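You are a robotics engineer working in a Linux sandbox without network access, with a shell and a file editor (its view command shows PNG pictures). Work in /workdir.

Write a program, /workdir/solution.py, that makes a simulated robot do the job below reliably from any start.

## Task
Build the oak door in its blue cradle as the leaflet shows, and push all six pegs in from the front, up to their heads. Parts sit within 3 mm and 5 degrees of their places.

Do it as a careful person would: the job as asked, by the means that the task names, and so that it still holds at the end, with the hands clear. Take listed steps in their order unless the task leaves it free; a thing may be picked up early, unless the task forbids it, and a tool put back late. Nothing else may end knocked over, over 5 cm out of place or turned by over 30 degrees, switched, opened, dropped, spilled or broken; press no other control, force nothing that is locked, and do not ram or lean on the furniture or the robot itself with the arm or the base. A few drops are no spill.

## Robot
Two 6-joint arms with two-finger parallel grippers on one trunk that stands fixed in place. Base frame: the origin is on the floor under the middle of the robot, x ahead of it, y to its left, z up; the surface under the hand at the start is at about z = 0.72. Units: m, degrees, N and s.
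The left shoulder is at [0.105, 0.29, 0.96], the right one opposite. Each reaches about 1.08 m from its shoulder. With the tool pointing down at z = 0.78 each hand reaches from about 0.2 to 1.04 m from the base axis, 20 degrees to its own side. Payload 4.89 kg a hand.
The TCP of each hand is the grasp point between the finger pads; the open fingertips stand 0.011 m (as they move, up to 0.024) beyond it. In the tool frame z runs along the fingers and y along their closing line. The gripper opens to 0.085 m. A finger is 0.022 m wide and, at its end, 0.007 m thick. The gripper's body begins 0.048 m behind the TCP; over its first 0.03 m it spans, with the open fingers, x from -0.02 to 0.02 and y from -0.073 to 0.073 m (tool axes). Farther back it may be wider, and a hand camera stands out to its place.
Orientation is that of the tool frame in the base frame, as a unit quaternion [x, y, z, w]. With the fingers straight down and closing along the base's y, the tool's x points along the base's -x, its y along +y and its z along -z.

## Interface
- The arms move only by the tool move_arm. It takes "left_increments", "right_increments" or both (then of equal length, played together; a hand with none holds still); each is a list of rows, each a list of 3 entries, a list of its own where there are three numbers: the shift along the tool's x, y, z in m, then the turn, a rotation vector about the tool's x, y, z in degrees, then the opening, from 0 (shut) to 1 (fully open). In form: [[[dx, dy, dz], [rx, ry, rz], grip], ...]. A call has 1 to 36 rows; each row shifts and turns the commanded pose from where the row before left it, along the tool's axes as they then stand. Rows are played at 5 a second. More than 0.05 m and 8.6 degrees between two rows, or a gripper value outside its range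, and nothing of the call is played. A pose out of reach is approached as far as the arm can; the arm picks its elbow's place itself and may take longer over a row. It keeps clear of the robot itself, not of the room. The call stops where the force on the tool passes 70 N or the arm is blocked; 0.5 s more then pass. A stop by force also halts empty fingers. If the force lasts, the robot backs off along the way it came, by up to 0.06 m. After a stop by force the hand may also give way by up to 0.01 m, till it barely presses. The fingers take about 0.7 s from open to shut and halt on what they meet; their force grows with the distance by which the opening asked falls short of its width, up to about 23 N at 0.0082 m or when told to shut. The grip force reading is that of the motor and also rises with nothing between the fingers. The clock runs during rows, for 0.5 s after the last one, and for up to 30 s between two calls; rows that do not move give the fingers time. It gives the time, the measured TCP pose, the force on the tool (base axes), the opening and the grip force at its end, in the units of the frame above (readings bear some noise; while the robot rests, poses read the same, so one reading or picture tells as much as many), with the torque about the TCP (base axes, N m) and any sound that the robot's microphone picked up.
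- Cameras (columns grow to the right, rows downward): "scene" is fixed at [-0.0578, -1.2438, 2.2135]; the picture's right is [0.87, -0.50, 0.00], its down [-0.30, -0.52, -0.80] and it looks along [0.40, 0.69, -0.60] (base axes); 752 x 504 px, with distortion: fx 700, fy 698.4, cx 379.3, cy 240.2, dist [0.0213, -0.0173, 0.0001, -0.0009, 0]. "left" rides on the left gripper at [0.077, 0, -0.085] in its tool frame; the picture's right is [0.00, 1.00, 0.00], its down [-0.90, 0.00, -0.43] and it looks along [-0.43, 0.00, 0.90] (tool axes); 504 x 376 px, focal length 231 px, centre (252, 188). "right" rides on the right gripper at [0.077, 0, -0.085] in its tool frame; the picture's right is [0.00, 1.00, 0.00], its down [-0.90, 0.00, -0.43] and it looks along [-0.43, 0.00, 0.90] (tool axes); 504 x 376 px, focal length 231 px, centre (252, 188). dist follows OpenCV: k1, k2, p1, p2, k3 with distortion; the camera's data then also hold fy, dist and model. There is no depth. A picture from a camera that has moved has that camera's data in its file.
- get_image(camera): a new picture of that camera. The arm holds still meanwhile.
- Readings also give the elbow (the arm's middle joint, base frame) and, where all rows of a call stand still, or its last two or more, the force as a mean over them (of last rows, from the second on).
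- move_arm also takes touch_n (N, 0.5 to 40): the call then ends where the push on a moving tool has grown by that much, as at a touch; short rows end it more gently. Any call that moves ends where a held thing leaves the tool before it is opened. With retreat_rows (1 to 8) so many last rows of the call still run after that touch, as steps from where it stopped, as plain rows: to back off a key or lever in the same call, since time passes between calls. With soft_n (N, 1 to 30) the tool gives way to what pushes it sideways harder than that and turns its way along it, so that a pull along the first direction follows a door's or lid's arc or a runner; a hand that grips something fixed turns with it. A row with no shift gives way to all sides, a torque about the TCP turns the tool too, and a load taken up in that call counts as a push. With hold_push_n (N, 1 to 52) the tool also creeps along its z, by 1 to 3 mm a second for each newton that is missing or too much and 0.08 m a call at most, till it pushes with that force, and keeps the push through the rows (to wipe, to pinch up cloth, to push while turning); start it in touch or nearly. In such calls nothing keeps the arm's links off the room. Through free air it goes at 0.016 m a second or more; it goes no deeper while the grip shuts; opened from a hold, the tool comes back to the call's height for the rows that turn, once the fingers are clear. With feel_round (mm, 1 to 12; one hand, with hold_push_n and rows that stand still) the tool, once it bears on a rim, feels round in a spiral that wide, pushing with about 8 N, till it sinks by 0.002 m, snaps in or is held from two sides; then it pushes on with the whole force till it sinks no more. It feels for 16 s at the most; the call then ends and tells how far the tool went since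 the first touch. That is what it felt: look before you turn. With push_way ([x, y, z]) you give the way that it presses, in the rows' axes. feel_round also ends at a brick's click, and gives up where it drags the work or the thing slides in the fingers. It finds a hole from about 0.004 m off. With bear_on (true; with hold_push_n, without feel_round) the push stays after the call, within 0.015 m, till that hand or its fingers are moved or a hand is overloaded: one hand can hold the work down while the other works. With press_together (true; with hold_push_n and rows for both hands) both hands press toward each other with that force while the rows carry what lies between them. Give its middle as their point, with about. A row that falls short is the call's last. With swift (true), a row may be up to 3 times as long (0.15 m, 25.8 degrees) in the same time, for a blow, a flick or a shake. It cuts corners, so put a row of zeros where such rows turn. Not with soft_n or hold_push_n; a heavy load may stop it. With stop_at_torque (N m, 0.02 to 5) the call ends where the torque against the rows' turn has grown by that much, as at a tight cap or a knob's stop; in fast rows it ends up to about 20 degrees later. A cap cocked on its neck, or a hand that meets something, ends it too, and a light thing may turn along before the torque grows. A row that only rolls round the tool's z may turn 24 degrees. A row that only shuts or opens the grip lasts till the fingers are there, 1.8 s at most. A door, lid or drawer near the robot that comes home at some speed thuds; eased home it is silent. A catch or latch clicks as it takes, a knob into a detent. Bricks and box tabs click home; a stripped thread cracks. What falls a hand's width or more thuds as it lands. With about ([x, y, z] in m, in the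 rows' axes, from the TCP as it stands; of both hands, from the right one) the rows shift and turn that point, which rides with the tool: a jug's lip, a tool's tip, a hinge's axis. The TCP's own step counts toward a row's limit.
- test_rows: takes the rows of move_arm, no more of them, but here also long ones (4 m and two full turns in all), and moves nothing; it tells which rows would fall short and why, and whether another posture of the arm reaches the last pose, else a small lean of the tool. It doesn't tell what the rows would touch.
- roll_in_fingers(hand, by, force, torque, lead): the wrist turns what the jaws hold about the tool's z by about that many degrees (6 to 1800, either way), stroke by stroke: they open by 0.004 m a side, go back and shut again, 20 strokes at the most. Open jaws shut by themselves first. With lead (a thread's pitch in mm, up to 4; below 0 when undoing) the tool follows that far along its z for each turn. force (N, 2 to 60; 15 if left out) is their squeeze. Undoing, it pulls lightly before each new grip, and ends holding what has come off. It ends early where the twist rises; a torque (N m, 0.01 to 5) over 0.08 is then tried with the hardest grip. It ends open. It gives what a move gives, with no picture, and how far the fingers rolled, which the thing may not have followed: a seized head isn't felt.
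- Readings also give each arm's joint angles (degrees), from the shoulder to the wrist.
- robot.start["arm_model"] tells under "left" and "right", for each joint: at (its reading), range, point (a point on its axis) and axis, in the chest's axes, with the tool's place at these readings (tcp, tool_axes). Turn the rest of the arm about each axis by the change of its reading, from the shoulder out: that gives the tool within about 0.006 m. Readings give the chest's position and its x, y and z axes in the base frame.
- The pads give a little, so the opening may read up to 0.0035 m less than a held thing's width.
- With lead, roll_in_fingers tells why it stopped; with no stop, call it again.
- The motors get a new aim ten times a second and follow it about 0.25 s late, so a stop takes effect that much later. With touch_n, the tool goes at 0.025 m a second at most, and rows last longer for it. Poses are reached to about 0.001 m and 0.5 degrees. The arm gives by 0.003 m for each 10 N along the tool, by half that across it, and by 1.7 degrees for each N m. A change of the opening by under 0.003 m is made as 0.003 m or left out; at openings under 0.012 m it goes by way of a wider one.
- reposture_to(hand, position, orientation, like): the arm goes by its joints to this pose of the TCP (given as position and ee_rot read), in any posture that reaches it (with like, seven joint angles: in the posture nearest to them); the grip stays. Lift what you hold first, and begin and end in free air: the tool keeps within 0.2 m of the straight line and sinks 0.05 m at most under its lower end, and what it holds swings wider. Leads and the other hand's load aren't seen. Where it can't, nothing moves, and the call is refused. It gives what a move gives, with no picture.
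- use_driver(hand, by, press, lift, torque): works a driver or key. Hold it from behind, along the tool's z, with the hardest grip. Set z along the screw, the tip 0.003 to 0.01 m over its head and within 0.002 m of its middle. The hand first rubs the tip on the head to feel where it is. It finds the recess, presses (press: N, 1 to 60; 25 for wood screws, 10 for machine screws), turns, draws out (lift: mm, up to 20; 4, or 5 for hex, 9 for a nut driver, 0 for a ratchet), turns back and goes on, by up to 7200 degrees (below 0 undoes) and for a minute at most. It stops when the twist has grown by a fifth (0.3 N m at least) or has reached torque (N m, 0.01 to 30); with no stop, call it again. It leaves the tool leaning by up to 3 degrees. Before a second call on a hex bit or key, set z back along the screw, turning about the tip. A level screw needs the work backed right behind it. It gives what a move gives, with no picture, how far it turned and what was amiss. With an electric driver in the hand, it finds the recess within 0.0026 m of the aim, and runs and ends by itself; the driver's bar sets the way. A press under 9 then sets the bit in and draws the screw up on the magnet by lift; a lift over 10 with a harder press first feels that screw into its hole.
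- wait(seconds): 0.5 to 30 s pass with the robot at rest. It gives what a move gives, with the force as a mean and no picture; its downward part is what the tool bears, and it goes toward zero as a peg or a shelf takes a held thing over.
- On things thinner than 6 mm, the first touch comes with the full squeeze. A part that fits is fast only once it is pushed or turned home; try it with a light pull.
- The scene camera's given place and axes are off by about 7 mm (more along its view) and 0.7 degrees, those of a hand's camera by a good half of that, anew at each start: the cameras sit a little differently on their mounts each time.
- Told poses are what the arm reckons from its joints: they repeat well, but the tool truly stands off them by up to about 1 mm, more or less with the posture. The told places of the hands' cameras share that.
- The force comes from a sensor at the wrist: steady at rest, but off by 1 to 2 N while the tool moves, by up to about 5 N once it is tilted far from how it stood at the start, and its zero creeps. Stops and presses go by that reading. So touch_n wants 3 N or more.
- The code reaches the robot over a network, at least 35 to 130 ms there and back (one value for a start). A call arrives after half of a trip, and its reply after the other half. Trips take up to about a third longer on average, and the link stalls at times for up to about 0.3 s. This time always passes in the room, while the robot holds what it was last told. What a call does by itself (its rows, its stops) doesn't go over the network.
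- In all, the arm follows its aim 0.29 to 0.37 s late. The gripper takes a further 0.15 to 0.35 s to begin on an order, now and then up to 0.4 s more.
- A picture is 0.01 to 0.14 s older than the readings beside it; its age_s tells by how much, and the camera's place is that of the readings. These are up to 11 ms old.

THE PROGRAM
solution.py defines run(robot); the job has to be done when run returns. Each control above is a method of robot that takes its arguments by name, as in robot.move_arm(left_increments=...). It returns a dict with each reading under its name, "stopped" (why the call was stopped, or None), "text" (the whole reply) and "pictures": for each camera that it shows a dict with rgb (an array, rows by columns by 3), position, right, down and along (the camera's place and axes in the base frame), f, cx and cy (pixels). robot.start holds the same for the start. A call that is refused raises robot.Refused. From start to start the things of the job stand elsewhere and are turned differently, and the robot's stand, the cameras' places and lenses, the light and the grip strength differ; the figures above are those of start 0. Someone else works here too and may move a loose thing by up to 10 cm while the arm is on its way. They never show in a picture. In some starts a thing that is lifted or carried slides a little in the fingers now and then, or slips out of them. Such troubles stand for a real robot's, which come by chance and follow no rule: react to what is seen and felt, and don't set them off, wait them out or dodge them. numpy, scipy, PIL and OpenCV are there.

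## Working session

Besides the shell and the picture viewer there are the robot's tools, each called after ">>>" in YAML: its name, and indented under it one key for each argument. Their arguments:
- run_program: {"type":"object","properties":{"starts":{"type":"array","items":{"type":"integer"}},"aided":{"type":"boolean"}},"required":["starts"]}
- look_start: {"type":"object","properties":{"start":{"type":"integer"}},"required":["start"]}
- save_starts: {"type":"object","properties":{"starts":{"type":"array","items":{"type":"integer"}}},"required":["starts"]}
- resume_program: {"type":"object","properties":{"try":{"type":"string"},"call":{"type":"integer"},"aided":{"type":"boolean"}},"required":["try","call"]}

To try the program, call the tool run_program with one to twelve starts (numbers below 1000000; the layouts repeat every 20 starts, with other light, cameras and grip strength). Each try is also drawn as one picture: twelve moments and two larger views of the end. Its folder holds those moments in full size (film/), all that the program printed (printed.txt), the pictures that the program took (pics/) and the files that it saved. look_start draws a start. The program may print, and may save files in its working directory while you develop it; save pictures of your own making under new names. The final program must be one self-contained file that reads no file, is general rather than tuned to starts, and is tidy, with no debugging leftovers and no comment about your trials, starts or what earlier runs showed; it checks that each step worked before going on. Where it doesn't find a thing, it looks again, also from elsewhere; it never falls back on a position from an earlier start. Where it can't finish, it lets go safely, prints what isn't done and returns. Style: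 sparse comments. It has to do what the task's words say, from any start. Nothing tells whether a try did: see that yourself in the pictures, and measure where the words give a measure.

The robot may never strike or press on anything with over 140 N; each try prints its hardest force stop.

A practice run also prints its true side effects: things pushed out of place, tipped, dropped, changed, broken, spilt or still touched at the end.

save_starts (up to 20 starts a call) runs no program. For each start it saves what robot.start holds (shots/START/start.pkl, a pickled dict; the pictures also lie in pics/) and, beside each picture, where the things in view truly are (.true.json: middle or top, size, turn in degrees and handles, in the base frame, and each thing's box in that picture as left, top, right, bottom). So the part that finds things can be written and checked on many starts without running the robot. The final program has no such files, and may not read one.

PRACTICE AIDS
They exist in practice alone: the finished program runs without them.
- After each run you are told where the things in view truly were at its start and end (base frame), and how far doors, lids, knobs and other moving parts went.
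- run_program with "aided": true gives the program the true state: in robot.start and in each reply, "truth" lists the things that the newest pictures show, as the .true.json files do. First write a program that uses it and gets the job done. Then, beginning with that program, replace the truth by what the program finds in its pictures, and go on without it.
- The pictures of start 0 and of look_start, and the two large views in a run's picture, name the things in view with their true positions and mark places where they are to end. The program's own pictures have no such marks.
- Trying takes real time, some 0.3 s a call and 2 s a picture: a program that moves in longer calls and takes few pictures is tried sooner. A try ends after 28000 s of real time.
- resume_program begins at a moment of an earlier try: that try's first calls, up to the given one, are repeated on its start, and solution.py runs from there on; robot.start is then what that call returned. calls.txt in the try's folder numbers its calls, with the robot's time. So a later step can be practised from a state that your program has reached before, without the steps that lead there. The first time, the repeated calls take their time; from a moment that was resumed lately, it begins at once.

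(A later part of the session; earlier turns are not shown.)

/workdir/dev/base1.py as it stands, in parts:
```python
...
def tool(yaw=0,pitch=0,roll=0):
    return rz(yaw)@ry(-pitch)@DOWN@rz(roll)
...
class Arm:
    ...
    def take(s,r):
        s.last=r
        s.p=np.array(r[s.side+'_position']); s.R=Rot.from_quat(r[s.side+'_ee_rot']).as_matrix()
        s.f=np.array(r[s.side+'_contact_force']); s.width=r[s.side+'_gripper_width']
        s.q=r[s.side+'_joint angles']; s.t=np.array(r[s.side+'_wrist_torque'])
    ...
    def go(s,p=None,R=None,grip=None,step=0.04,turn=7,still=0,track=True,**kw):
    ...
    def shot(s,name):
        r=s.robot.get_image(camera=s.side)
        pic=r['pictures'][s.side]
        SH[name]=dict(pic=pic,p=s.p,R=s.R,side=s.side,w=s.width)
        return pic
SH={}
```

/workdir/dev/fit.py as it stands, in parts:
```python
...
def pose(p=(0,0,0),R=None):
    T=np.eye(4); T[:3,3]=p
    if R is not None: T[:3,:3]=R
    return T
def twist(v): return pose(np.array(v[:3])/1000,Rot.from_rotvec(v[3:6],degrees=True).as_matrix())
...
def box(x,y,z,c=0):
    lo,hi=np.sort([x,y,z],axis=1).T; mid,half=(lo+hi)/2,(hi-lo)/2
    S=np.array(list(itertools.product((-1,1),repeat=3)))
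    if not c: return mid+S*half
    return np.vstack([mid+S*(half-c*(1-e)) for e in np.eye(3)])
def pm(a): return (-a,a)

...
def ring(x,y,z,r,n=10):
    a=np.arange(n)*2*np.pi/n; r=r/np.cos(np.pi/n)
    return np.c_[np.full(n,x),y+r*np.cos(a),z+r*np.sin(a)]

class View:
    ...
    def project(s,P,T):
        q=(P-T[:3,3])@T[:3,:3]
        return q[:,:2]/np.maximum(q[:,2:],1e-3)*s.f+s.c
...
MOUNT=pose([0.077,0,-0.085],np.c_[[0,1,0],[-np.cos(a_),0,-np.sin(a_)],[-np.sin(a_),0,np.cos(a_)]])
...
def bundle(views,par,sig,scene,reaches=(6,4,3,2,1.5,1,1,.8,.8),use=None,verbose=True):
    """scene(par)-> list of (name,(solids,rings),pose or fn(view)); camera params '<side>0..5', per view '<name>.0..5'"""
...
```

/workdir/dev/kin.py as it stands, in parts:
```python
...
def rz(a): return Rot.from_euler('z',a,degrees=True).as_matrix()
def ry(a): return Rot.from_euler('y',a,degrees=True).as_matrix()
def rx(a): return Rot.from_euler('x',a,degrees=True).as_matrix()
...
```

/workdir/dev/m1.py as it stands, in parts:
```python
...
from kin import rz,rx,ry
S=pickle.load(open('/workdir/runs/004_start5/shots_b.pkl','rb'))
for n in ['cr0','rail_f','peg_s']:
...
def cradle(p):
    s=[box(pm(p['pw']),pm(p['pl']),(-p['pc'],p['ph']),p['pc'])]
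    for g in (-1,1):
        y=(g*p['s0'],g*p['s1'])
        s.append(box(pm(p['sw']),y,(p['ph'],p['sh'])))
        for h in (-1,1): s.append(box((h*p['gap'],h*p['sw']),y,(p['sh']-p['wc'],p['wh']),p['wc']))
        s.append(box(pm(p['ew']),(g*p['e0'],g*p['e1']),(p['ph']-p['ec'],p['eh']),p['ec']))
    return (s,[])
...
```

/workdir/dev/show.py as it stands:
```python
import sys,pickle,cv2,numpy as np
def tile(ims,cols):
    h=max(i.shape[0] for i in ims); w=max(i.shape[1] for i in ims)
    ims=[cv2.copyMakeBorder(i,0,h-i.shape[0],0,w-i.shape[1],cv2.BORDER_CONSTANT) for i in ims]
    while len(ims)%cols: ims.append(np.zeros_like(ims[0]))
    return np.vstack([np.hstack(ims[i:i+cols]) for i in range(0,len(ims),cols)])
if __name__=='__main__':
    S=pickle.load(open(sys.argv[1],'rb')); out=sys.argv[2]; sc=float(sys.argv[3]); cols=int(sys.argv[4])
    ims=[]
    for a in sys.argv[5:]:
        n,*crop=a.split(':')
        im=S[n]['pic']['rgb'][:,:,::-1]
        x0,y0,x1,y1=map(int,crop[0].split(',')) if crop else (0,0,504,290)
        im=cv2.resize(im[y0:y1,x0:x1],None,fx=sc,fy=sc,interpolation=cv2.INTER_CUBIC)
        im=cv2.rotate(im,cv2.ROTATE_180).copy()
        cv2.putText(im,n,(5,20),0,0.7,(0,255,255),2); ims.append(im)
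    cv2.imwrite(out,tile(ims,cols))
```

View /workdir/v/a.png

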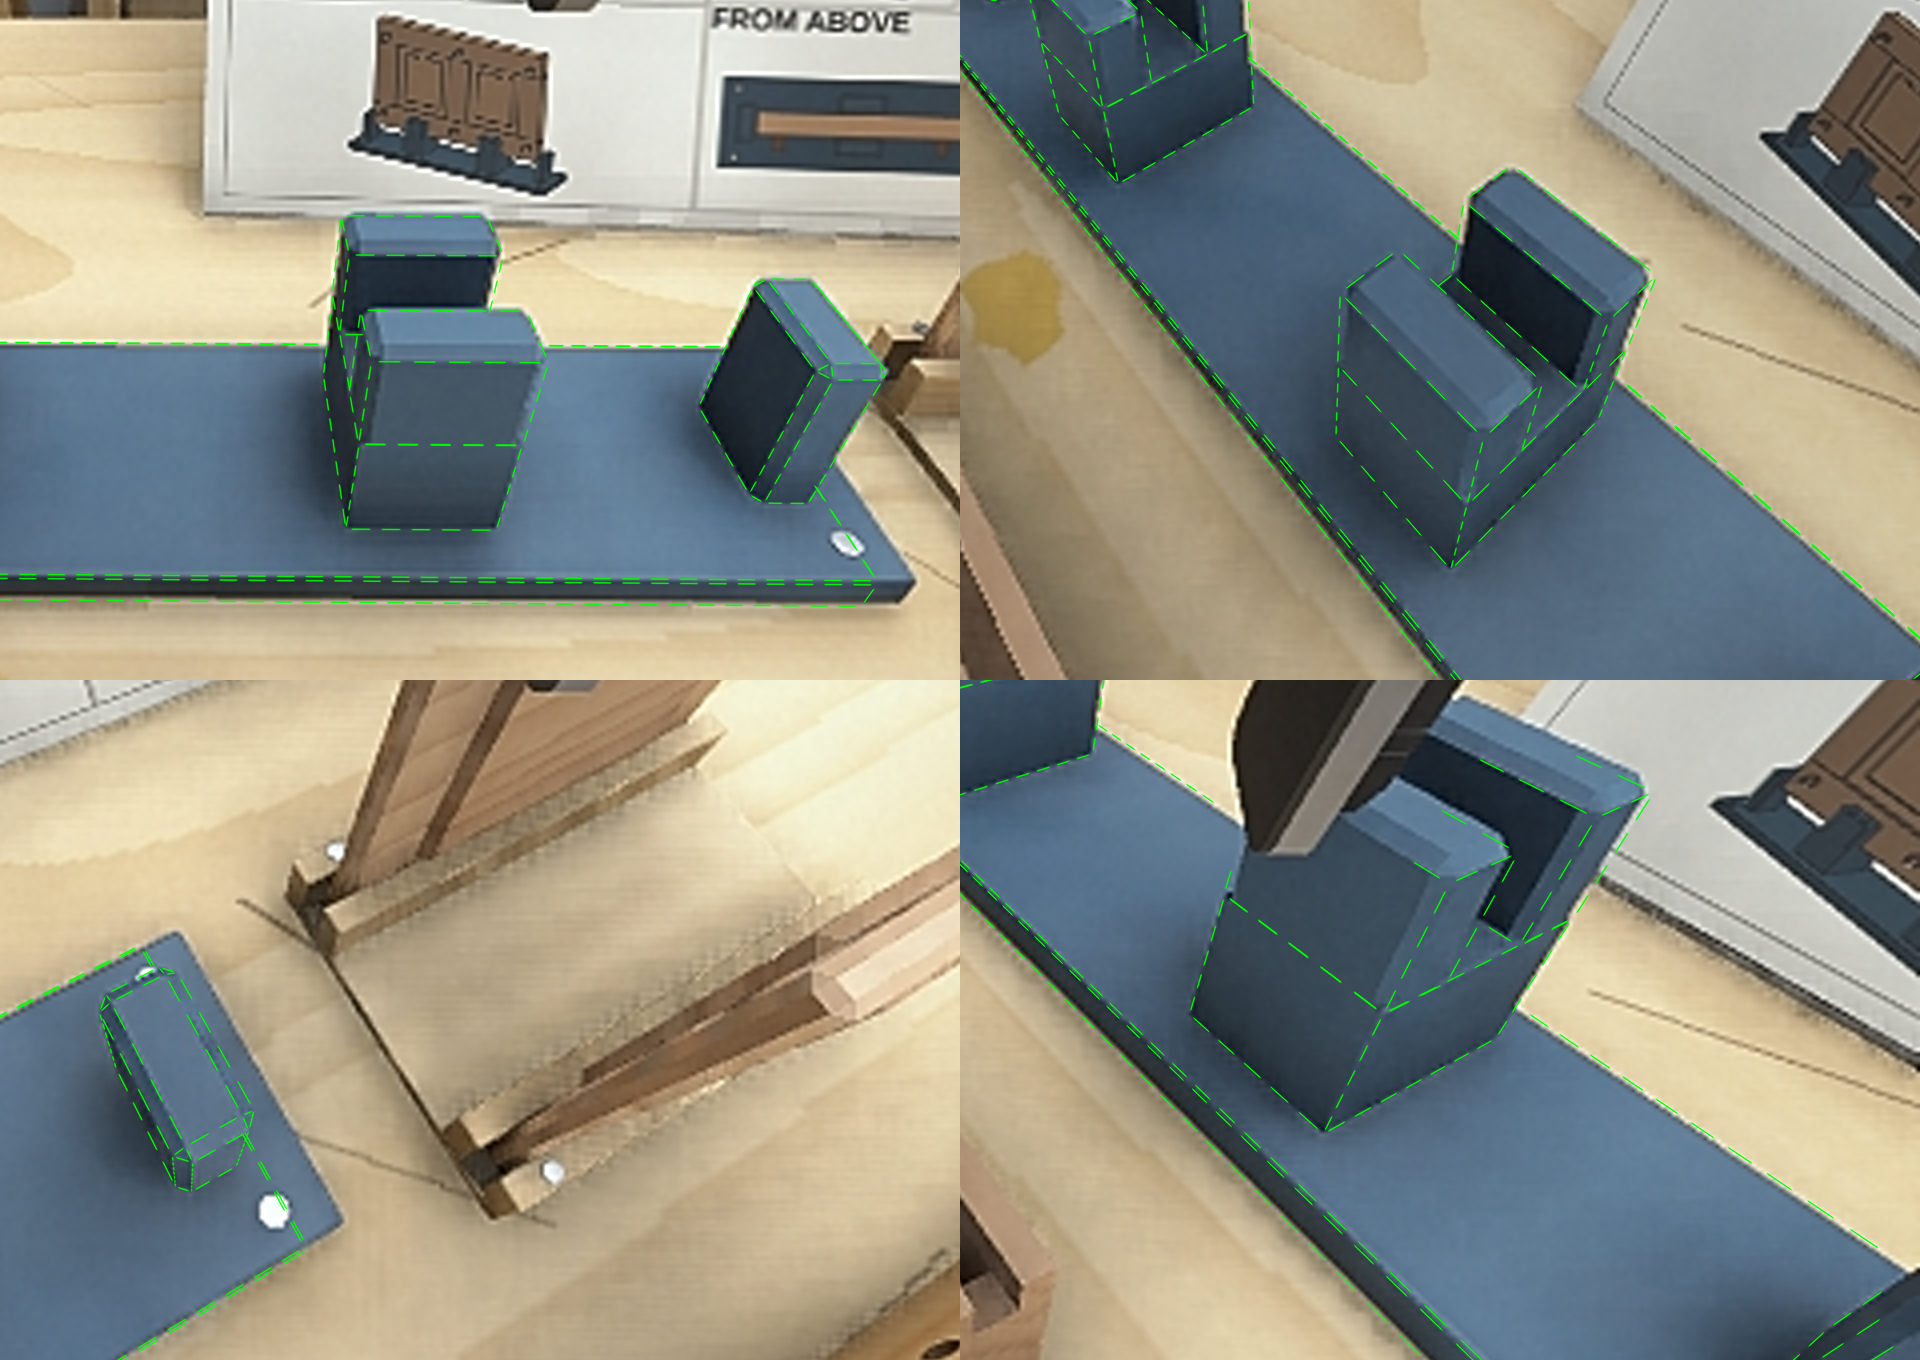

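```bash
cd /workdir; cat > dev/m2.py <<'EOF'
import sys; sys.path.insert(0,'/workdir/dev')
import fit
from fit import *; from show import tile
from kin import rz,rx,ry
from m1 import cradle,S
M=np.array([np.linalg.inv(pose(S[n]['p'],S[n]['R']))@View(S[n]).T0 for n in S])
print(np.round(np.median(M,0),5)[:3].T.ravel(),np.round(M.std(0)[:3,3],5))
def frustum(x0,y0,z0,x1,y1,z1): 
    return np.array([[a*x,b*y,z] for x,y,z in((x0,y0,z0),(x1,y1,z1)) for a in(-1,1) for b in(-1,1)])
def rail(p,both):
    g,b=p['rg'],p['rb']; w=22.5
    s=[box((g,11),pm(w),pm(b)),box((-11,-g),pm(w),pm(b)),box(pm(g),(-w+p['rd'],w-p['rd'] if both else w),pm(b))]
    r=[]
    for h in(-1,1):
        s.append(np.vstack([frustum(p['tx'],p['ty'],h*b,p['tx'],p['ty'],h*(95-p['tc'])),frustum(p['tx']-p['tcx'],p['ty']-p['tcy'],h*95,0,0,h*90)[:4]]))
        r+=[ring(k*p['tx'],0,h*p['thz'],p['thr']) for k in(-1,1)]
    return s,r
def stile(p):
    g=p['sg']; fl=22.5-p['sd']; m=p['my']; e=p['pitch']
    s=[box((g,11),pm(180),pm(22.5)),box((-11,-g),pm(180),pm(22.5)),box(pm(g),pm(180),(-22.5,-10))]
    for k in(-1,1): s+=[box(pm(g),(k*m,k*(e-m)),(-10,fl)),box(pm(g),(k*(e+m),k*180),(-10,fl))]
    return s,[ring(k*11,y,p['hz'],p['hr']) for k in(-1,1) for y in(-p['hp'],0,p['hp'])]
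def panel(p):
    s=[box(pm(p['nt']),pm(63),pm(72.5),p['nc']),box(pm(7),pm(p['fy']),pm(p['fz']),p['fc'])]
    return s,[]
def peg(p): return [box((-19.5,-19.5+p['gh']),pm(p['gw']),pm(p['gw']))],[]
def block(p): return [box(pm(p['bx']),pm(p['by']),(0,p['bz']))],[]
dims=dict(pw=45,pl=215,ph=12,pc=1,s0=58,s1=102,sw=29.7,sh=50,gap=11.6,wh=82,wc=3,ew=20,e0=181,e1=199,eh=67,ec=3,
  rg=4,rb=65,rd=9,tx=3.7,ty=14,tc=3,tcx=2,tcy=3,thz=80,thr=4.5,sg=4,sd=9,my=15,pitch=157.5,hp=157.5,hz=7,hr=3.5,nt=3.5,nc=2,fy=45,fz=54,fc=1.5,gh=15,gw=5,bx=12,by=115,bz=46)
objs={'cradle':(740,400,720,0,0,0),'r0':(560,690,823,0,0,0),'r1':(660,690,823,0,0,0),'r2':(760,690,823,0,0,0),'sa':(617,467,742.5,0,0,-1),'sb':(525,415,742.5,0,180,15),
 'n0':(690,80,798.5,0,0,0),'n1':(770,80,798.5,0,0,0),'blk':(600,70,720,0,0,0),**{f'g{i}':(591,-25+38*i,753,0,-4,0) for i in range(6)}}
def P(p,o): return pose(np.array([p[f'{o}_{i}'] for i in range(3)])/1000,rz(p[o+'_5'])@ry(p[o+'_4'])@rx(p[o+'_3']))
def scene(p):
    g={'cradle':cradle(p),'r0':rail(p,0),'r2':rail(p,1),'sa':stile(p),'n0':panel(p),'blk':block(p)}
    g.update(r1=g['r0'],sb=g['sa'],n1=g['n0']); pg=peg(p)
    return [(o,g.get(o,pg),P(p,o)) for o in objs]
if __name__=='__main__':
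    views={n:View(S[n]) for n in S if n not in('crs0','crs1','cr6')}
    par=dict(dims,**{f'{o}_{i}':v[i] for o,v in objs.items() for i in range(6)},**{f'right{i}':0 for i in range(6)})
    p1=pickle.load(open('/tmp/par1.pkl','rb')); par.update({f'left{i}':p1[f'left{i}'] for i in range(6)})
    sig={f'{s}{i}':(4 if i<3 else .5) for i in range(6) for s in('left','right')}
    par,dr=bundle(views,par,sig,scene,(8,6,4,3,2),use=lambda v,o:o in('cradle','sa','sb') or o[0]=='g')
    for n in views:
        for i in range(6): par[f'{n}.{i}']=0; sig[f'{n}.{i}']=.5 if i<3 else .1
    sig.update({f'{o}_{i}':.5 for o in objs for i in (0,1,5)}); sig.update({f'blk_{i}':5 for i in (0,1)})
    sig.update({f'{o}_{i}':1 for o in objs for i in (2,3,4) if o[0] in 'rng' })
    sig.update({k:2 for k in dims}); 
    par,dr=bundle(views,par,sig,scene,(3,2,1.5,1,1,.8,.8),verbose=False)
    print('  '.join(f'{k}={par[k]:.2f}' for k in dims))
    for o in objs: print(o,np.round([par[f'{o}_{i}'] for i in range(6)],2))
    for s in('left','right'): print(s,np.round([par[f'{s}{i}'] for i in range(6)],2))
    print('view sd',np.array([[par[f'{n}.{i}'] for i in range(6)] for n in views]).std(0).round(2))
    cv2.imwrite('/workdir/v/a.png',tile([dr('rail_s1',sc=5,crop=(90,70,290,230)),dr('st3',sc=5,crop=(80,60,280,220)),dr('pan_f',sc=5,crop=(150,60,350,220)),dr('peg_s',sc=5,crop=(130,40,330,200))],2))
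    pickle.dump(par,open('/tmp/par2.pkl','wb'))
EOF
time python3 dev/m2.py
```

```text
cr0 [ 6.000e-04  1.000e+00  1.300e-03 -9.023e-01  1.100e-03 -4.310e-01
 -4.310e-01 -9.000e-04  9.023e-01  7.620e-02 -5.000e-04 -8.460e-02]
rail_f [ 1.000e-03  1.000e+00  1.200e-03 -9.015e-01  1.400e-03 -4.328e-01
 -4.328e-01 -6.000e-04  9.015e-01  7.700e-02 -4.000e-04 -8.430e-02]
peg_s [ 1.500e-03  1.000e+00  2.100e-03 -9.026e-01  2.300e-03 -4.304e-01
 -4.304e-01 -1.300e-03  9.026e-01  7.690e-02 -4.000e-04 -8.430e-02]
[ 6.9000e-04  1.0000e+00  6.4000e-04 -9.0227e-01  1.1400e-03 -4.3118e-01
 -4.3118e-01 -4.0000e-05  9.0227e-01  7.6670e-02 -3.9000e-04 -8.4330e-02] [0.00034 0.00038 0.00022]
n 15827 med 0.515
left0=1.92(0.04)  right0=-1.96(0.07)  left1=-1.68(0.03)  right1=3.94(0.09)  left2=-8.34(0.03)  right2=9.61(0.07)  left3=-0.05(0.01)  right3=-0.39(0.02)  left4=0.22(0.01)  right4=-0.36(0.02)  left5=-0.27(0.00)  right5=-0.07(0.02)
pw=44.63  pl=214.48  ph=11.34  pc=-0.01  s0=58.14  s1=101.93  sw=29.91  sh=49.85  gap=11.39  wh=83.85  wc=2.94  ew=19.95  e0=181.00  e1=199.96  eh=67.85  ec=2.99  rg=4.38  rb=64.76  rd=10.89  tx=4.02  ty=14.06  tc=4.10  tcx=1.91  tcy=2.79  thz=81.91  thr=4.55  sg=4.24  sd=7.88  my=14.38  pitch=157.54  hp=157.54  hz=5.56  hr=3.91  nt=3.83  nc=2.23  fy=41.16  fz=52.69  fc=3.12  gh=16.93  gw=4.91  bx=12.05  by=114.75  bz=44.87
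cradle [ 7.4044e+02  3.9956e+02  7.2000e+02  0.0000e+00  0.0000e+00 -2.0000e-02]
r0 [ 5.6041e+02  6.8977e+02  8.2292e+02 -1.0000e-02  1.0000e-02  3.0000e-02]
r1 [ 6.6050e+02  6.8972e+02  8.2296e+02  1.0000e-02 -2.0000e-02 -2.5000e-01]
r2 [ 7.6043e+02  6.8971e+02  8.2306e+02 -1.0000e-02  4.0000e-02 -2.0000e-02]
sa [617.73 466.72 742.5    0.     0.    -0.97]
sb [525.35 415.01 742.5    0.   180.    14.77]
n0 [ 6.9023e+02  7.9910e+01  7.9812e+02 -1.0000e-02 -1.0000e-01  1.0000e-02]
n1 [ 7.7021e+02  7.9850e+01  7.9834e+02 -1.0000e-02 -6.0000e-02 -5.0000e-02]
blk [600.39  69.93 720.     0.     0.     0.  ]
g0 [ 5.9123e+02 -2.4840e+01  7.5268e+02 -4.0000e-02 -3.8600e+00 -3.0000e-02]
g1 [ 5.9125e+02  1.3100e+01  7.5270e+02  2.9000e-01 -4.1000e+00 -7.0000e-02]
g2 [ 5.9126e+02  5.1040e+01  7.5268e+02  4.1000e-01 -4.2000e+00 -5.0000e-02]
g3 [ 5.9134e+02  8.8870e+01  7.5258e+02 -7.0000e-02 -4.1200e+00  4.0000e-02]
g4 [ 5.9135e+02  1.2684e+02  7.5257e+02  2.2000e-01 -4.1800e+00 -1.0000e-02]
g5 [ 5.9133e+02  1.6473e+02  7.5265e+02  4.9000e-01 -3.9600e+00  9.0000e-02]
left [ 1.69 -0.75 -8.13 -0.07  0.2  -0.27]
right [-2.12  4.4  10.49 -0.29 -0.35  0.16]
view sd [0.32 0.25 0.2  0.07 0.07 0.03]
real	0m25.603s
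user	0m28.640s
sys	0m0.941s
```

View /workdir/v/a.png

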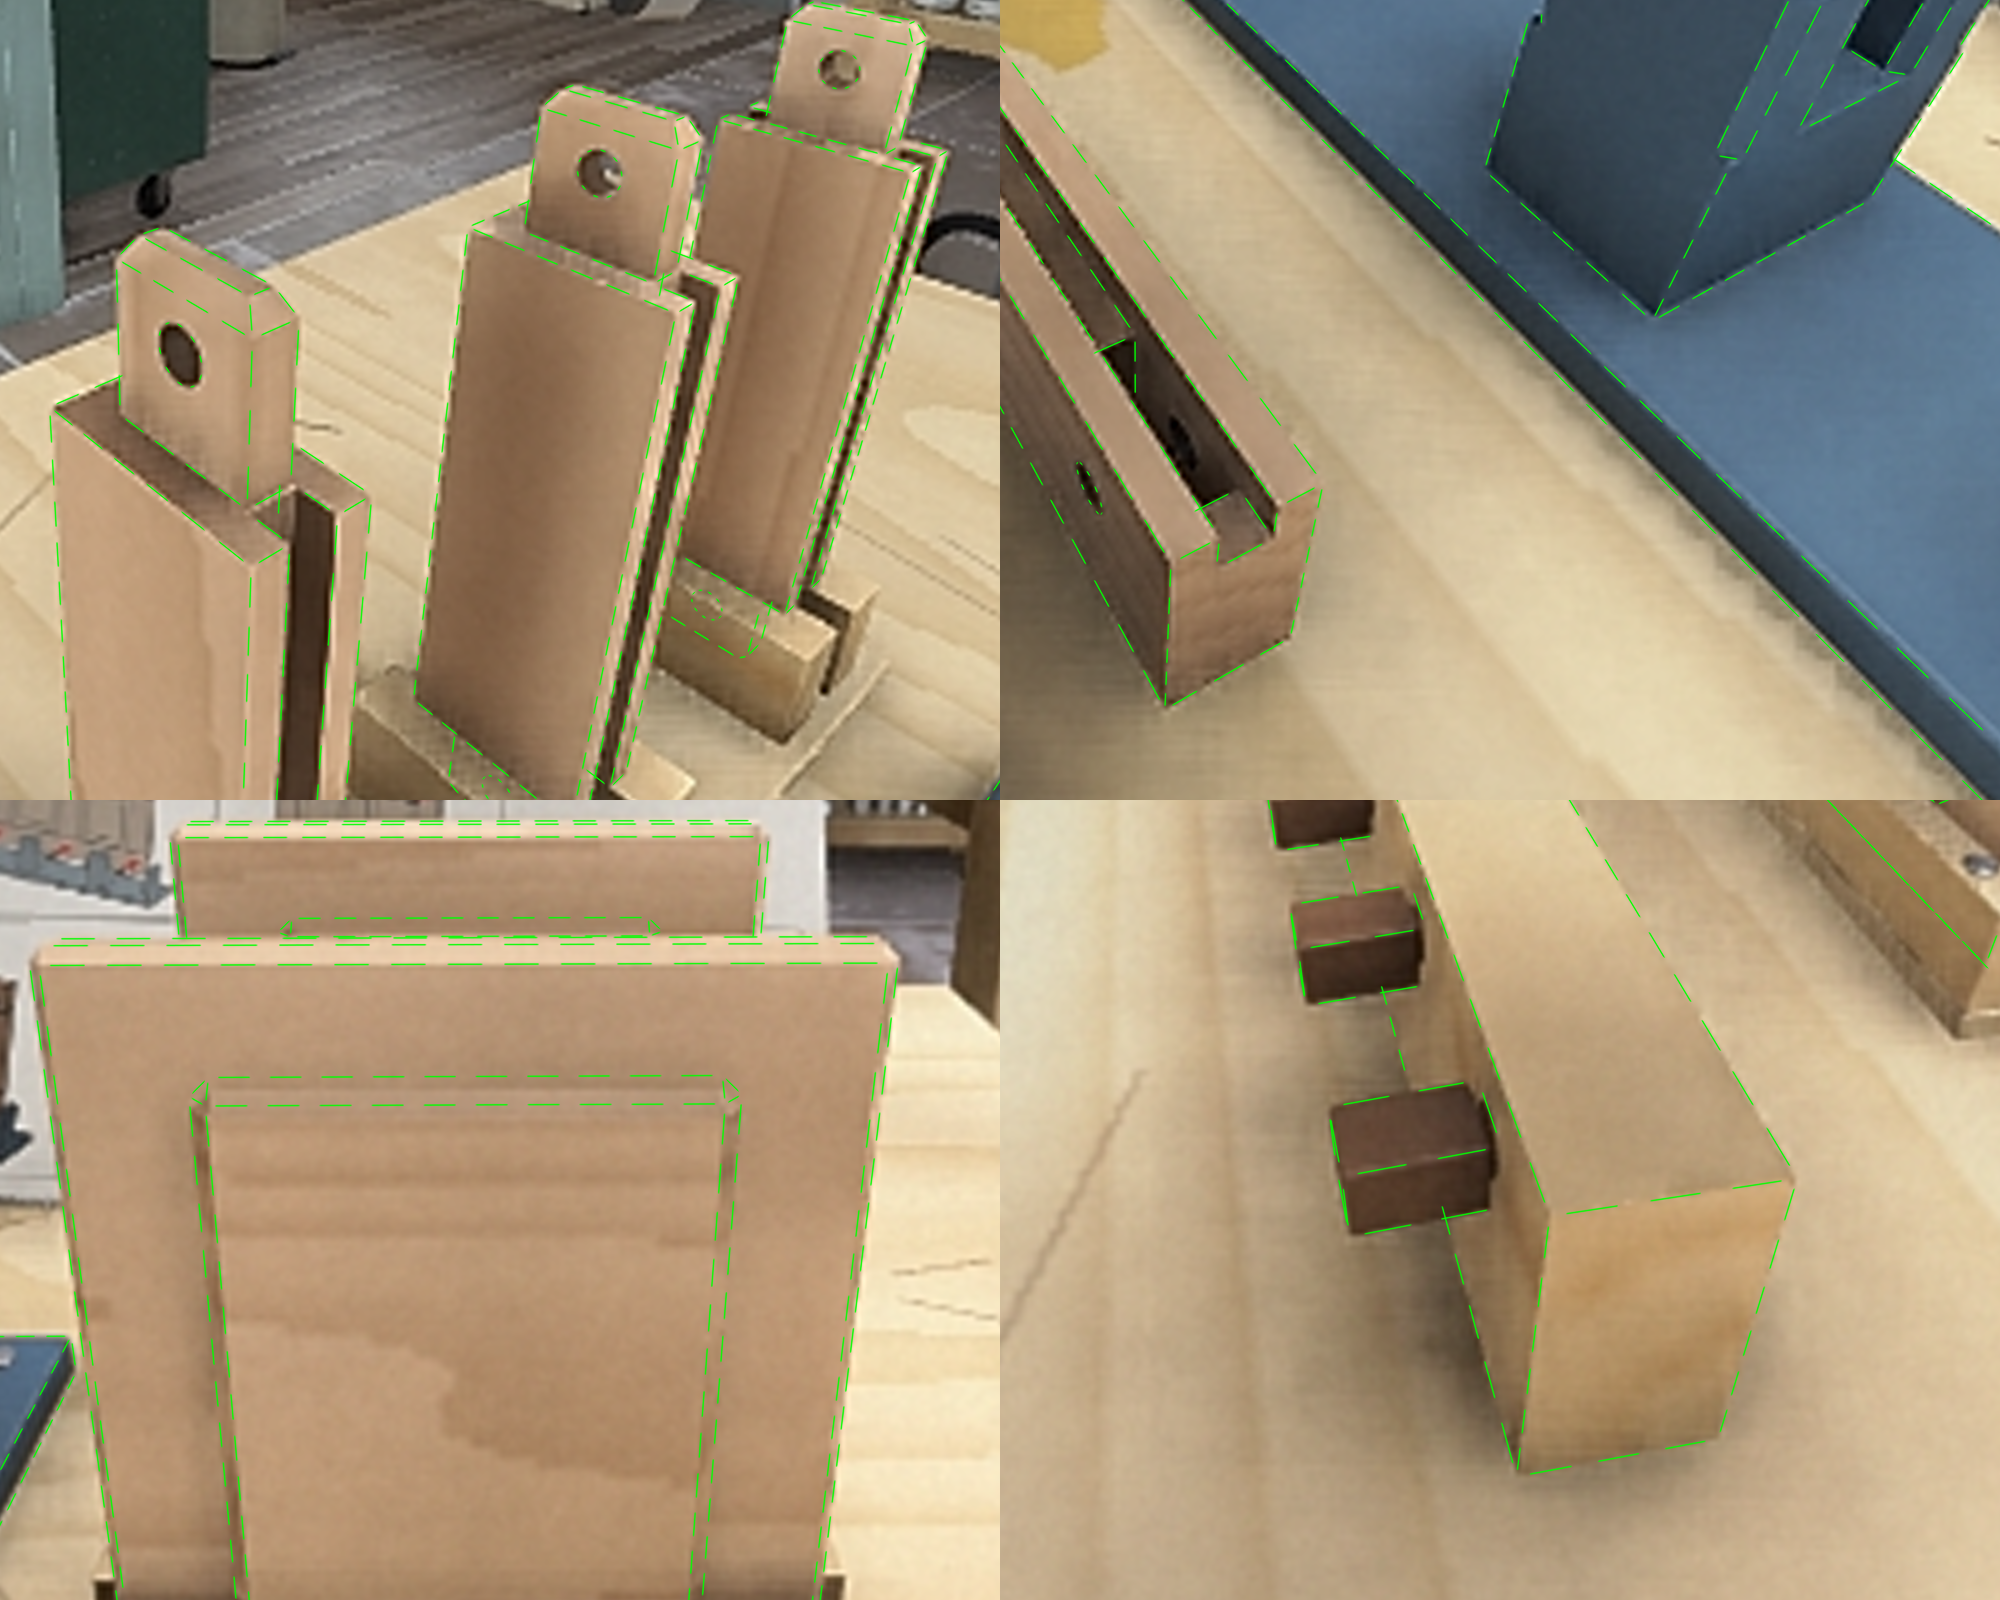

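```bash
cd /workdir; cat dev/base1.py > solution.py; cat >> solution.py <<'EOF'
def run(robot):
    L=Arm(robot,'left'); R=Arm(robot,'right')
    L.go([0.55,0.3,1.05],tool())
    R.go([0.55,0.1,1.15],tool(90,64))
    for g in (1,0.5,0.27,0.12,0):
        L.go(grip=g,still=5); L.take(robot.wait(seconds=0.5)); L.shot(f'own{g}')
        if g in (1,0.12): R.shot(f'side{g}')
    L.go(None,tool(90),grip=1,still=5); R.shot('front1')
    L.go(grip=0.27,still=5); R.shot('front0.27')
    L.go(grip=0.0,still=5); R.shot('front0')
    R.go([0.55,0.0,1.3],tool(90,64)); R.shot('far')
    L.go(None,tool(0)); R.shot('far2')
    for k,s in SH.items():
        p=s['pic']; print(k,np.round(s['R'].T@(p['position']-s['p'])*1000,2),s['w'])
    pickle.dump(SH,open('shots_c.pkl','wb'))
EOF
```

```text
(no output)
```

>>> run_program:
  starts: [5]
  aided: true

```text
start 5: the program ran to its end; ended at 38 s after 29 calls; force stops 0; side effects: none; picture: runs/005_start5/film.png
truly, at the start (base frame, m): grooved door stile middle [0.617, 0.467, 0.742], turned -91.0 degrees; grooved door stile middle [0.525, 0.415, 0.742], turned -75.0 degrees; end door rail middle [0.56, 0.69, 0.823], turned -90.0 degrees; centre door rail middle [0.76, 0.69, 0.823], turned -90.0 degrees; end door rail middle [0.66, 0.69, 0.823], turned -90.0 degrees; raised door panel middle [0.69, 0.08, 0.798], turned -90.0 degrees; raised door panel middle [0.77, 0.08, 0.798], turned -90.0 degrees; square headed peg middle [0.591, 0.165, 0.753], turned -90.0 degrees; square headed peg middle [0.591, 0.127, 0.753], turned -90.0 degrees; square headed peg middle [0.591, 0.089, 0.753], turned -90.0 degrees; square headed peg middle [0.591, 0.051, 0.753], turned -90.0 degrees; square headed peg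 middle [0.591, 0.013, 0.753], turned -90.0 degrees; square headed peg middle [0.591, -0.025, 0.753], turned -90.0 degrees
truly, at the end (base frame, m): grooved door stile middle [0.617, 0.467, 0.742], turned -91.0 degrees; grooved door stile middle [0.525, 0.415, 0.742], turned -75.0 degrees; end door rail middle [0.56, 0.69, 0.823], turned -90.0 degrees; centre door rail middle [0.76, 0.69, 0.823], turned -90.0 degrees; end door rail middle [0.66, 0.69, 0.823], turned -90.0 degrees; raised door panel middle [0.69, 0.08, 0.798], turned -90.0 degrees; raised door panel middle [0.77, 0.08, 0.798], turned -90.0 degrees; square headed peg middle [0.591, 0.165, 0.753], turned -90.0 degrees; square headed peg middle [0.591, 0.127, 0.753], turned -90.0 degrees; square headed peg middle [0.591, 0.089, 0.753], turned -90.0 degrees; square headed peg middle [0.591, 0.051, 0.753], turned -90.0 degrees; square headed peg middle [0.591, 0.013, 0.753], turned -90.0 degrees; square headed peg middle [0.591, -0.025, 0.753], turned -90.0 degrees
l [0.55 0.3  1.05] err [ 0.1 -0.3 -0.1] [0. 0. 0.] f [-0.4  0.4  0.1] t [-0.06 -0.05  0.  ] w 0.0853 
r [0.55 0.1  1.15] err [-0.4  0.  -0.5] [ 0.05 -0.04  0.07] f [ 0.3 -2.   0. ] t [ 0.04 -0.04  0.07] w 0.0853 
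l [0.55 0.3  1.05] err [ 0.1  0.1 -0.2] [0. 0. 0.] f [-0.1 -0.1 -0.1] t [0. 0. 0.] w 0.0853 
l [0.55 0.3  1.05] err [ 0.2  0.1 -0.2] [0. 0. 0.] f [-0.4  0.3  0.2] t [-0.05 -0.06  0.  ] w 0.0428 
l [0.55 0.3  1.05] err [ 0.1  0.1 -0.2] [0. 0. 0.] f [-0.2 -0.1  0.1] t [ 0.01 -0.02  0.  ] w 0.0228 
l [0.55 0.3  1.05] err [ 0.2  0.1 -0.2] [0. 0. 0.] f [-0.4  0.   0.1] t [-0.01 -0.06  0.  ] w 0.0099 
l [0.55 0.3  1.05] err [ 0.1  0.1 -0.2] [0. 0. 0.] f [-0.6 -0.3  0.1] t [ 0.03 -0.08 -0.01] w 0.0 
l [0.55 0.3  1.05] err [0.2 0.  0. ] [ 0.    0.   -0.16] f [-0.9 -0.7  0. ] t [ 0.09 -0.12  0.  ] w 0.0848 
l [0.55 0.3  1.05] err [0.3 0.  0.1] [ 0.    0.   -0.16] f [-0.7 -0.3 -0.1] t [ 0.03 -0.11  0.  ] w 0.0224 
l [0.55 0.3  1.05] err [ 0.3 -0.1  0.1] [ 0.    0.   -0.16] f [-0.9 -0.4  0. ] t [ 0.05 -0.12 -0.01] w 0.0 
r [0.55 0.   1.3 ] err [-0.2  0.  -0.1] [ 0.12  0.11 -0.03] f [ 0.7 -1.8 -0.4] t [ 0.06 -0.02  0.11] w 0.0853 
l [0.55 0.3  1.05] err [ 0.6 -0.2  0.1] [-0.11 -0.11  0.  ] f [-0.1 -0.7 -0.2] t [ 0.11 -0.01  0.  ] w 0.0 
own1 [ 76.5  -0.5 -84.3] 0.0853
side1 [ 77.    -0.24 -84.42] 0.0853
own0.5 [ 76.5  -0.5 -84.3] 0.0428
own0.27 [ 76.6  -0.5 -84.3] 0.0228
own0.12 [ 76.6  -0.5 -84.3] 0.0099
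side0.12 [ 77.    -0.24 -84.42] 0.0853
own0 [ 76.5  -0.5 -84.3] 0.0
front1 [ 77.    -0.14 -84.42] 0.0853
front0.27 [ 77.    -0.14 -84.42] 0.0853
front0 [ 77.    -0.14 -84.42] 0.0853
far [ 77.03  -0.11 -84.34] 0.0853
far2 [ 77.03  -0.51 -84.11] 0.0853
```

```bash
cd /workdir; cat > dev/m3.py <<'EOF'
import sys; sys.path.insert(0,'/workdir/dev')
from fit import *; from show import tile
S=pickle.load(open('/workdir/runs/005_start5/shots_c.pkl','rb'))
par=pickle.load(open('/tmp/par2.pkl','rb'))
def ortho(n,ys,zr=(-0.05,0.2),xr=(-.13,.13),res=2400):
    v=View(S[n]); T=v.T0@twist([par[f'right{i}'] for i in range(6)])
    xs=np.arange(*xr,1/res); zs=np.arange(zr[1],zr[0],-1/res)
    X,Z=np.meshgrid(xs,zs); P=np.c_[X.ravel()+.55,np.full(X.size,ys),Z.ravel()+1.05]
    uv=v.project(P,T).reshape(*X.shape,2).astype(np.float32)
    im=cv2.remap(v.rgb[:,:,::-1],uv,None,cv2.INTER_CUBIC); im=(255*(im/255.)**.6).astype(np.uint8)
    for x in np.arange(-120,121,20):
        c=int((x/1000-xr[0])*res); cv2.line(im,(c,0),(c,im.shape[0]),(0,200,0),1); cv2.putText(im,str(x),(c+2,12),0,.4,(0,0,255))
    for z in np.arange(-40,400,20):
        c=int((zr[1]-z/1000)*res); cv2.line(im,(0,c),(im.shape[1],c),(0,200,0),1); cv2.putText(im,str(z),(2,c-2),0,.4,(0,0,255))
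    return im
cv2.imwrite('/workdir/v/a.png',tile([ortho('side0.12',.29),ortho('front1',.29),ortho('front0.27',.29),ortho('far2',.3,zr=(-.03,.22)),ortho('far',.3,zr=(-.03,.22)),ortho('front0',.29)],3))
EOF
python3 dev/m3.py; python3 dev/show.py runs/005_start5/shots_c.pkl v/b.png 2 2 own1:60,170,460,376 own0.5:60,170,460,376 own0.27:60,170,460,376 own0.12:60,170,460,376
```

```text
(no output)
```

View /workdir/v/a.png

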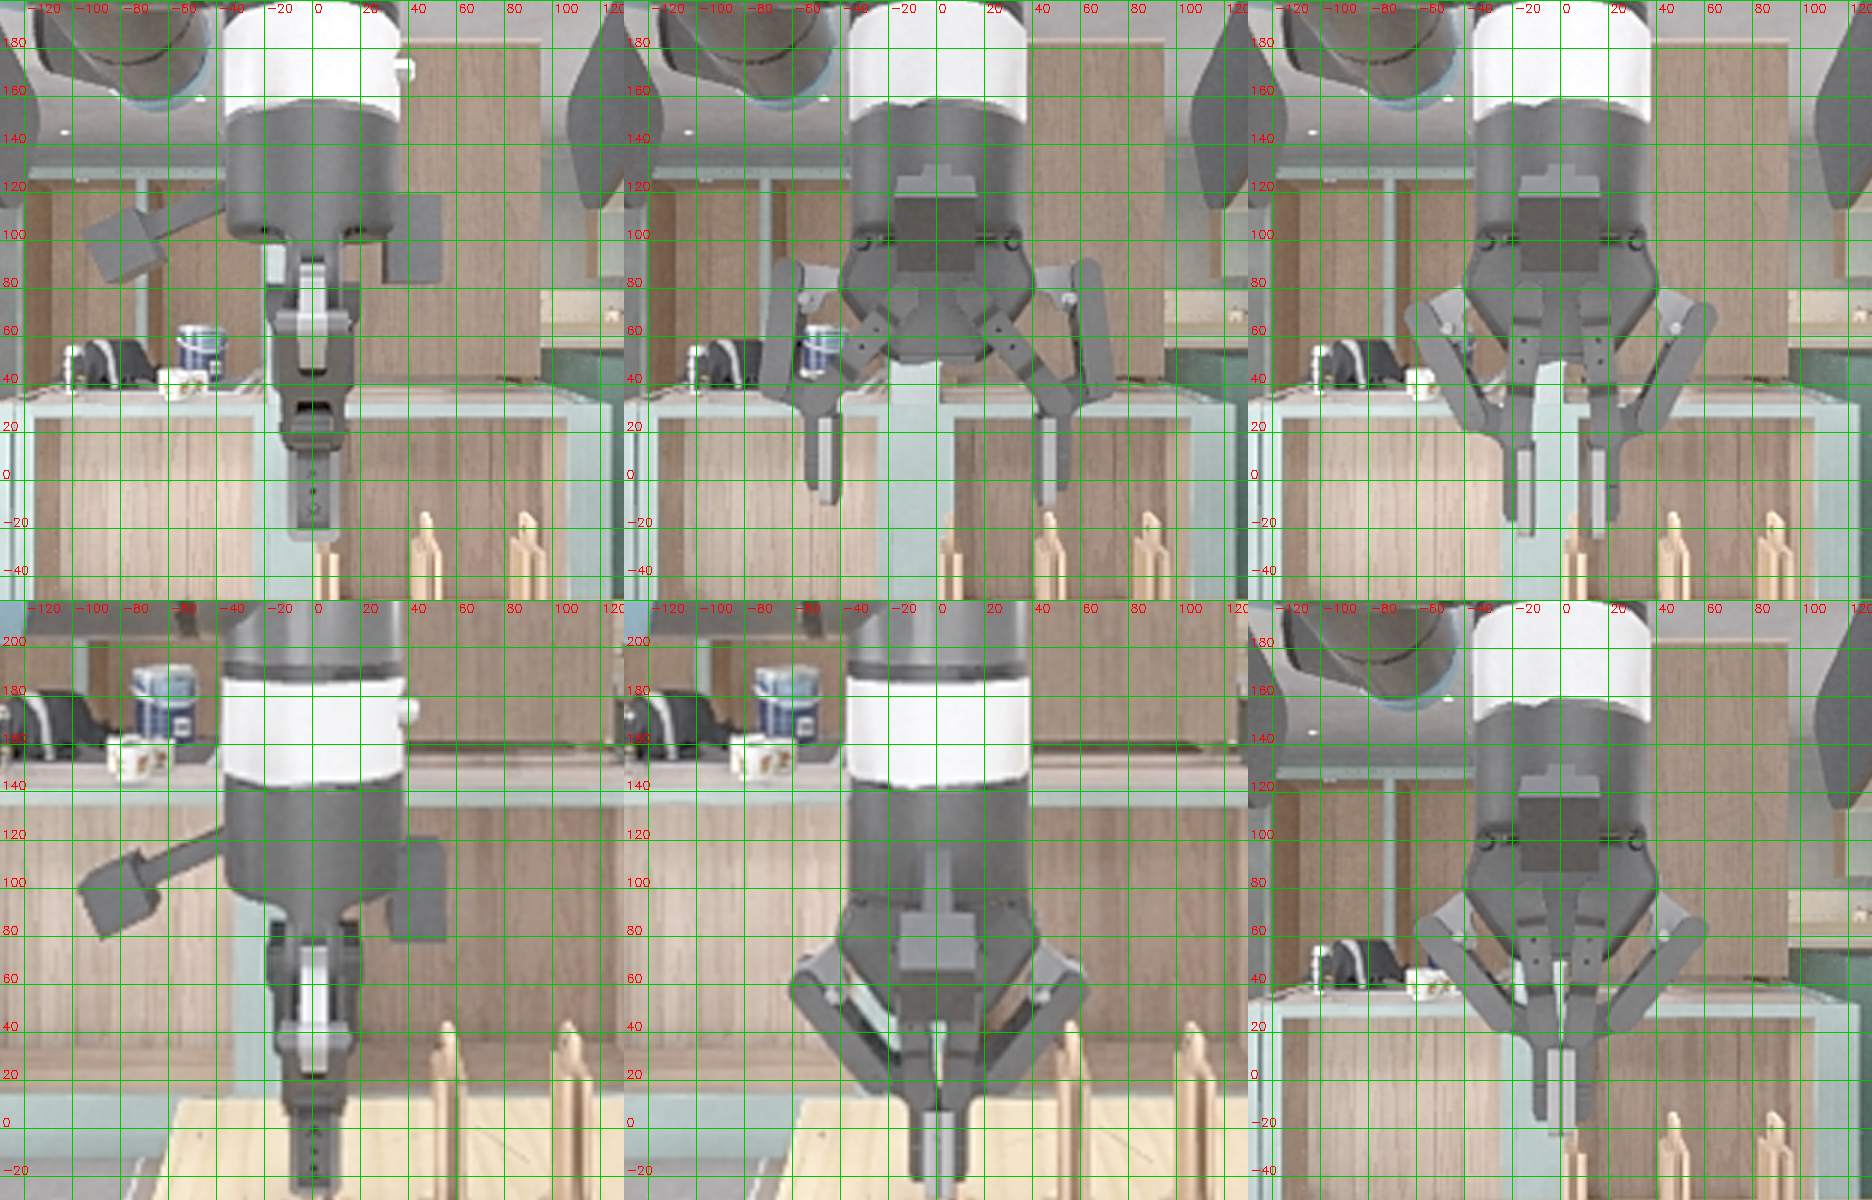

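View /workdir/v/b.png

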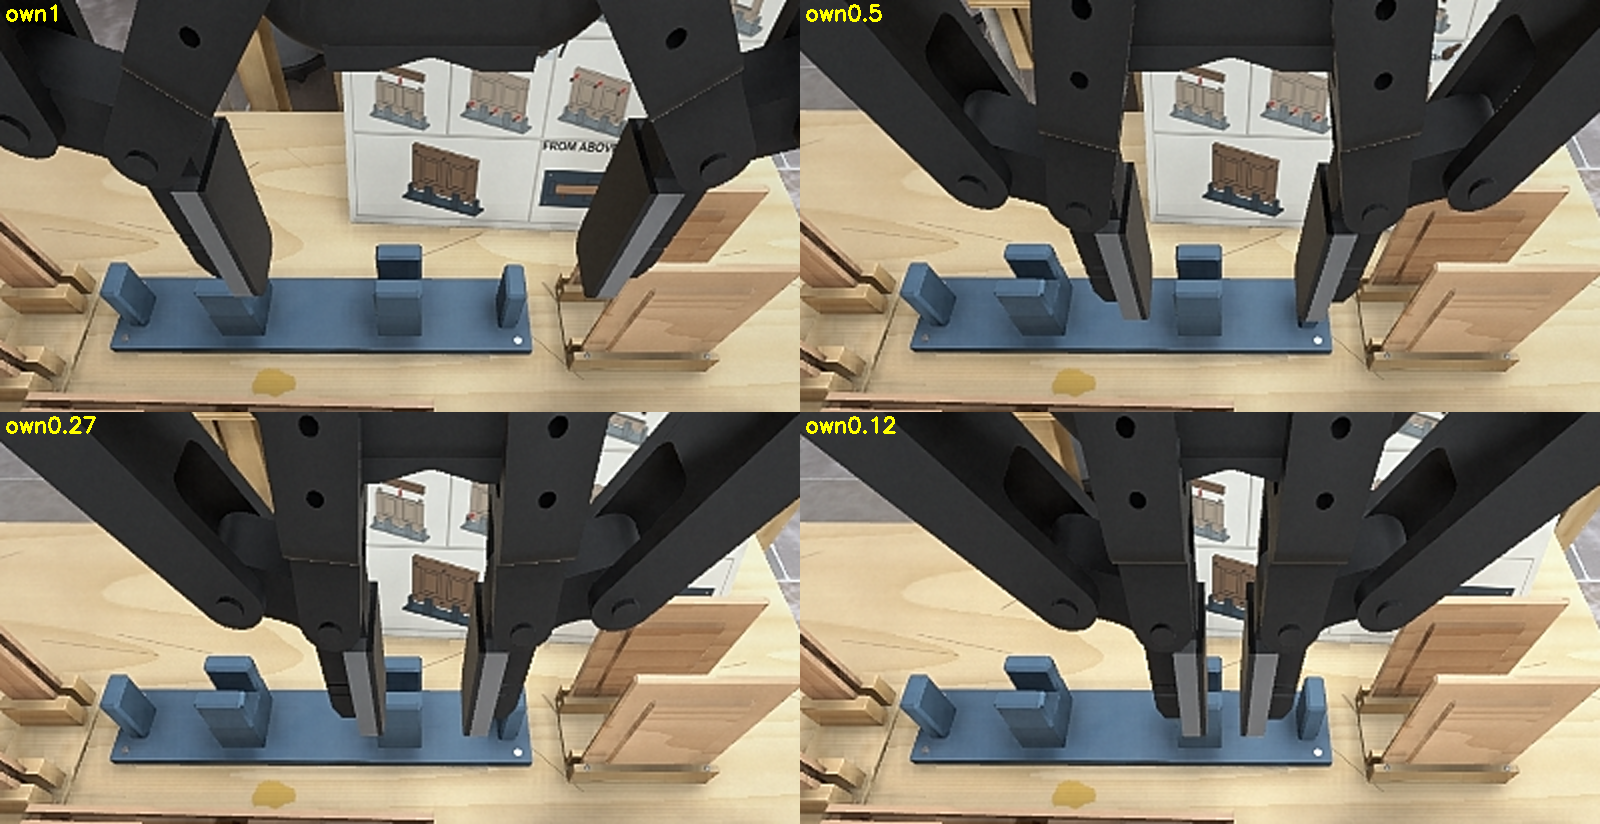

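```bash
cd /workdir; cat > dev/m4.py <<'EOF'
import sys; sys.path.insert(0,'/workdir/dev')
from fit import *; from show import tile
S=pickle.load(open('/workdir/runs/004_start5/shots_b.pkl','rb'))
par=pickle.load(open('/tmp/par2.pkl','rb'))
out=[]
for side in ('left','right'):
    V=[View(s) for s in S.values() if s['side']==side]
    im=np.median([v.rgb for v in V],0).astype(np.uint8); v=V[0]
    T=MOUNT@twist([par[f'{side}{i}'] for i in range(6)])
    for sg in(-1,1):
        res=16; ys=np.arange(35,60,1/res)*sg; zs=np.arange(-35,18,1/res)
        Y,Z=np.meshgrid(ys,zs); P=np.c_[np.full(Y.size,11.),Y.ravel(),Z.ravel()]/1000
        o=cv2.remap(im[:,:,::-1],v.project(P,T).reshape(*Y.shape,2).astype(np.float32),None,cv2.INTER_CUBIC)
        o=(255*(o/255.)**.6).astype(np.uint8)
        for y in range(35,60,5): cv2.line(o,((y-35)*res,0),((y-35)*res,2000),(0,200,0)); cv2.putText(o,str(y),((y-35)*res+2,12),0,.4,(0,0,255))
        for z in range(-35,18,5): cv2.line(o,(0,(z+35)*res),(2000,(z+35)*res),(0,200,0)); cv2.putText(o,str(z),(2,(z+35)*res-2),0,.4,(0,0,255))
        out.append(o)
cv2.imwrite('/workdir/v/a.png',tile(out,4))
EOF
python3 dev/m4.py
```

```text
(no output)
```

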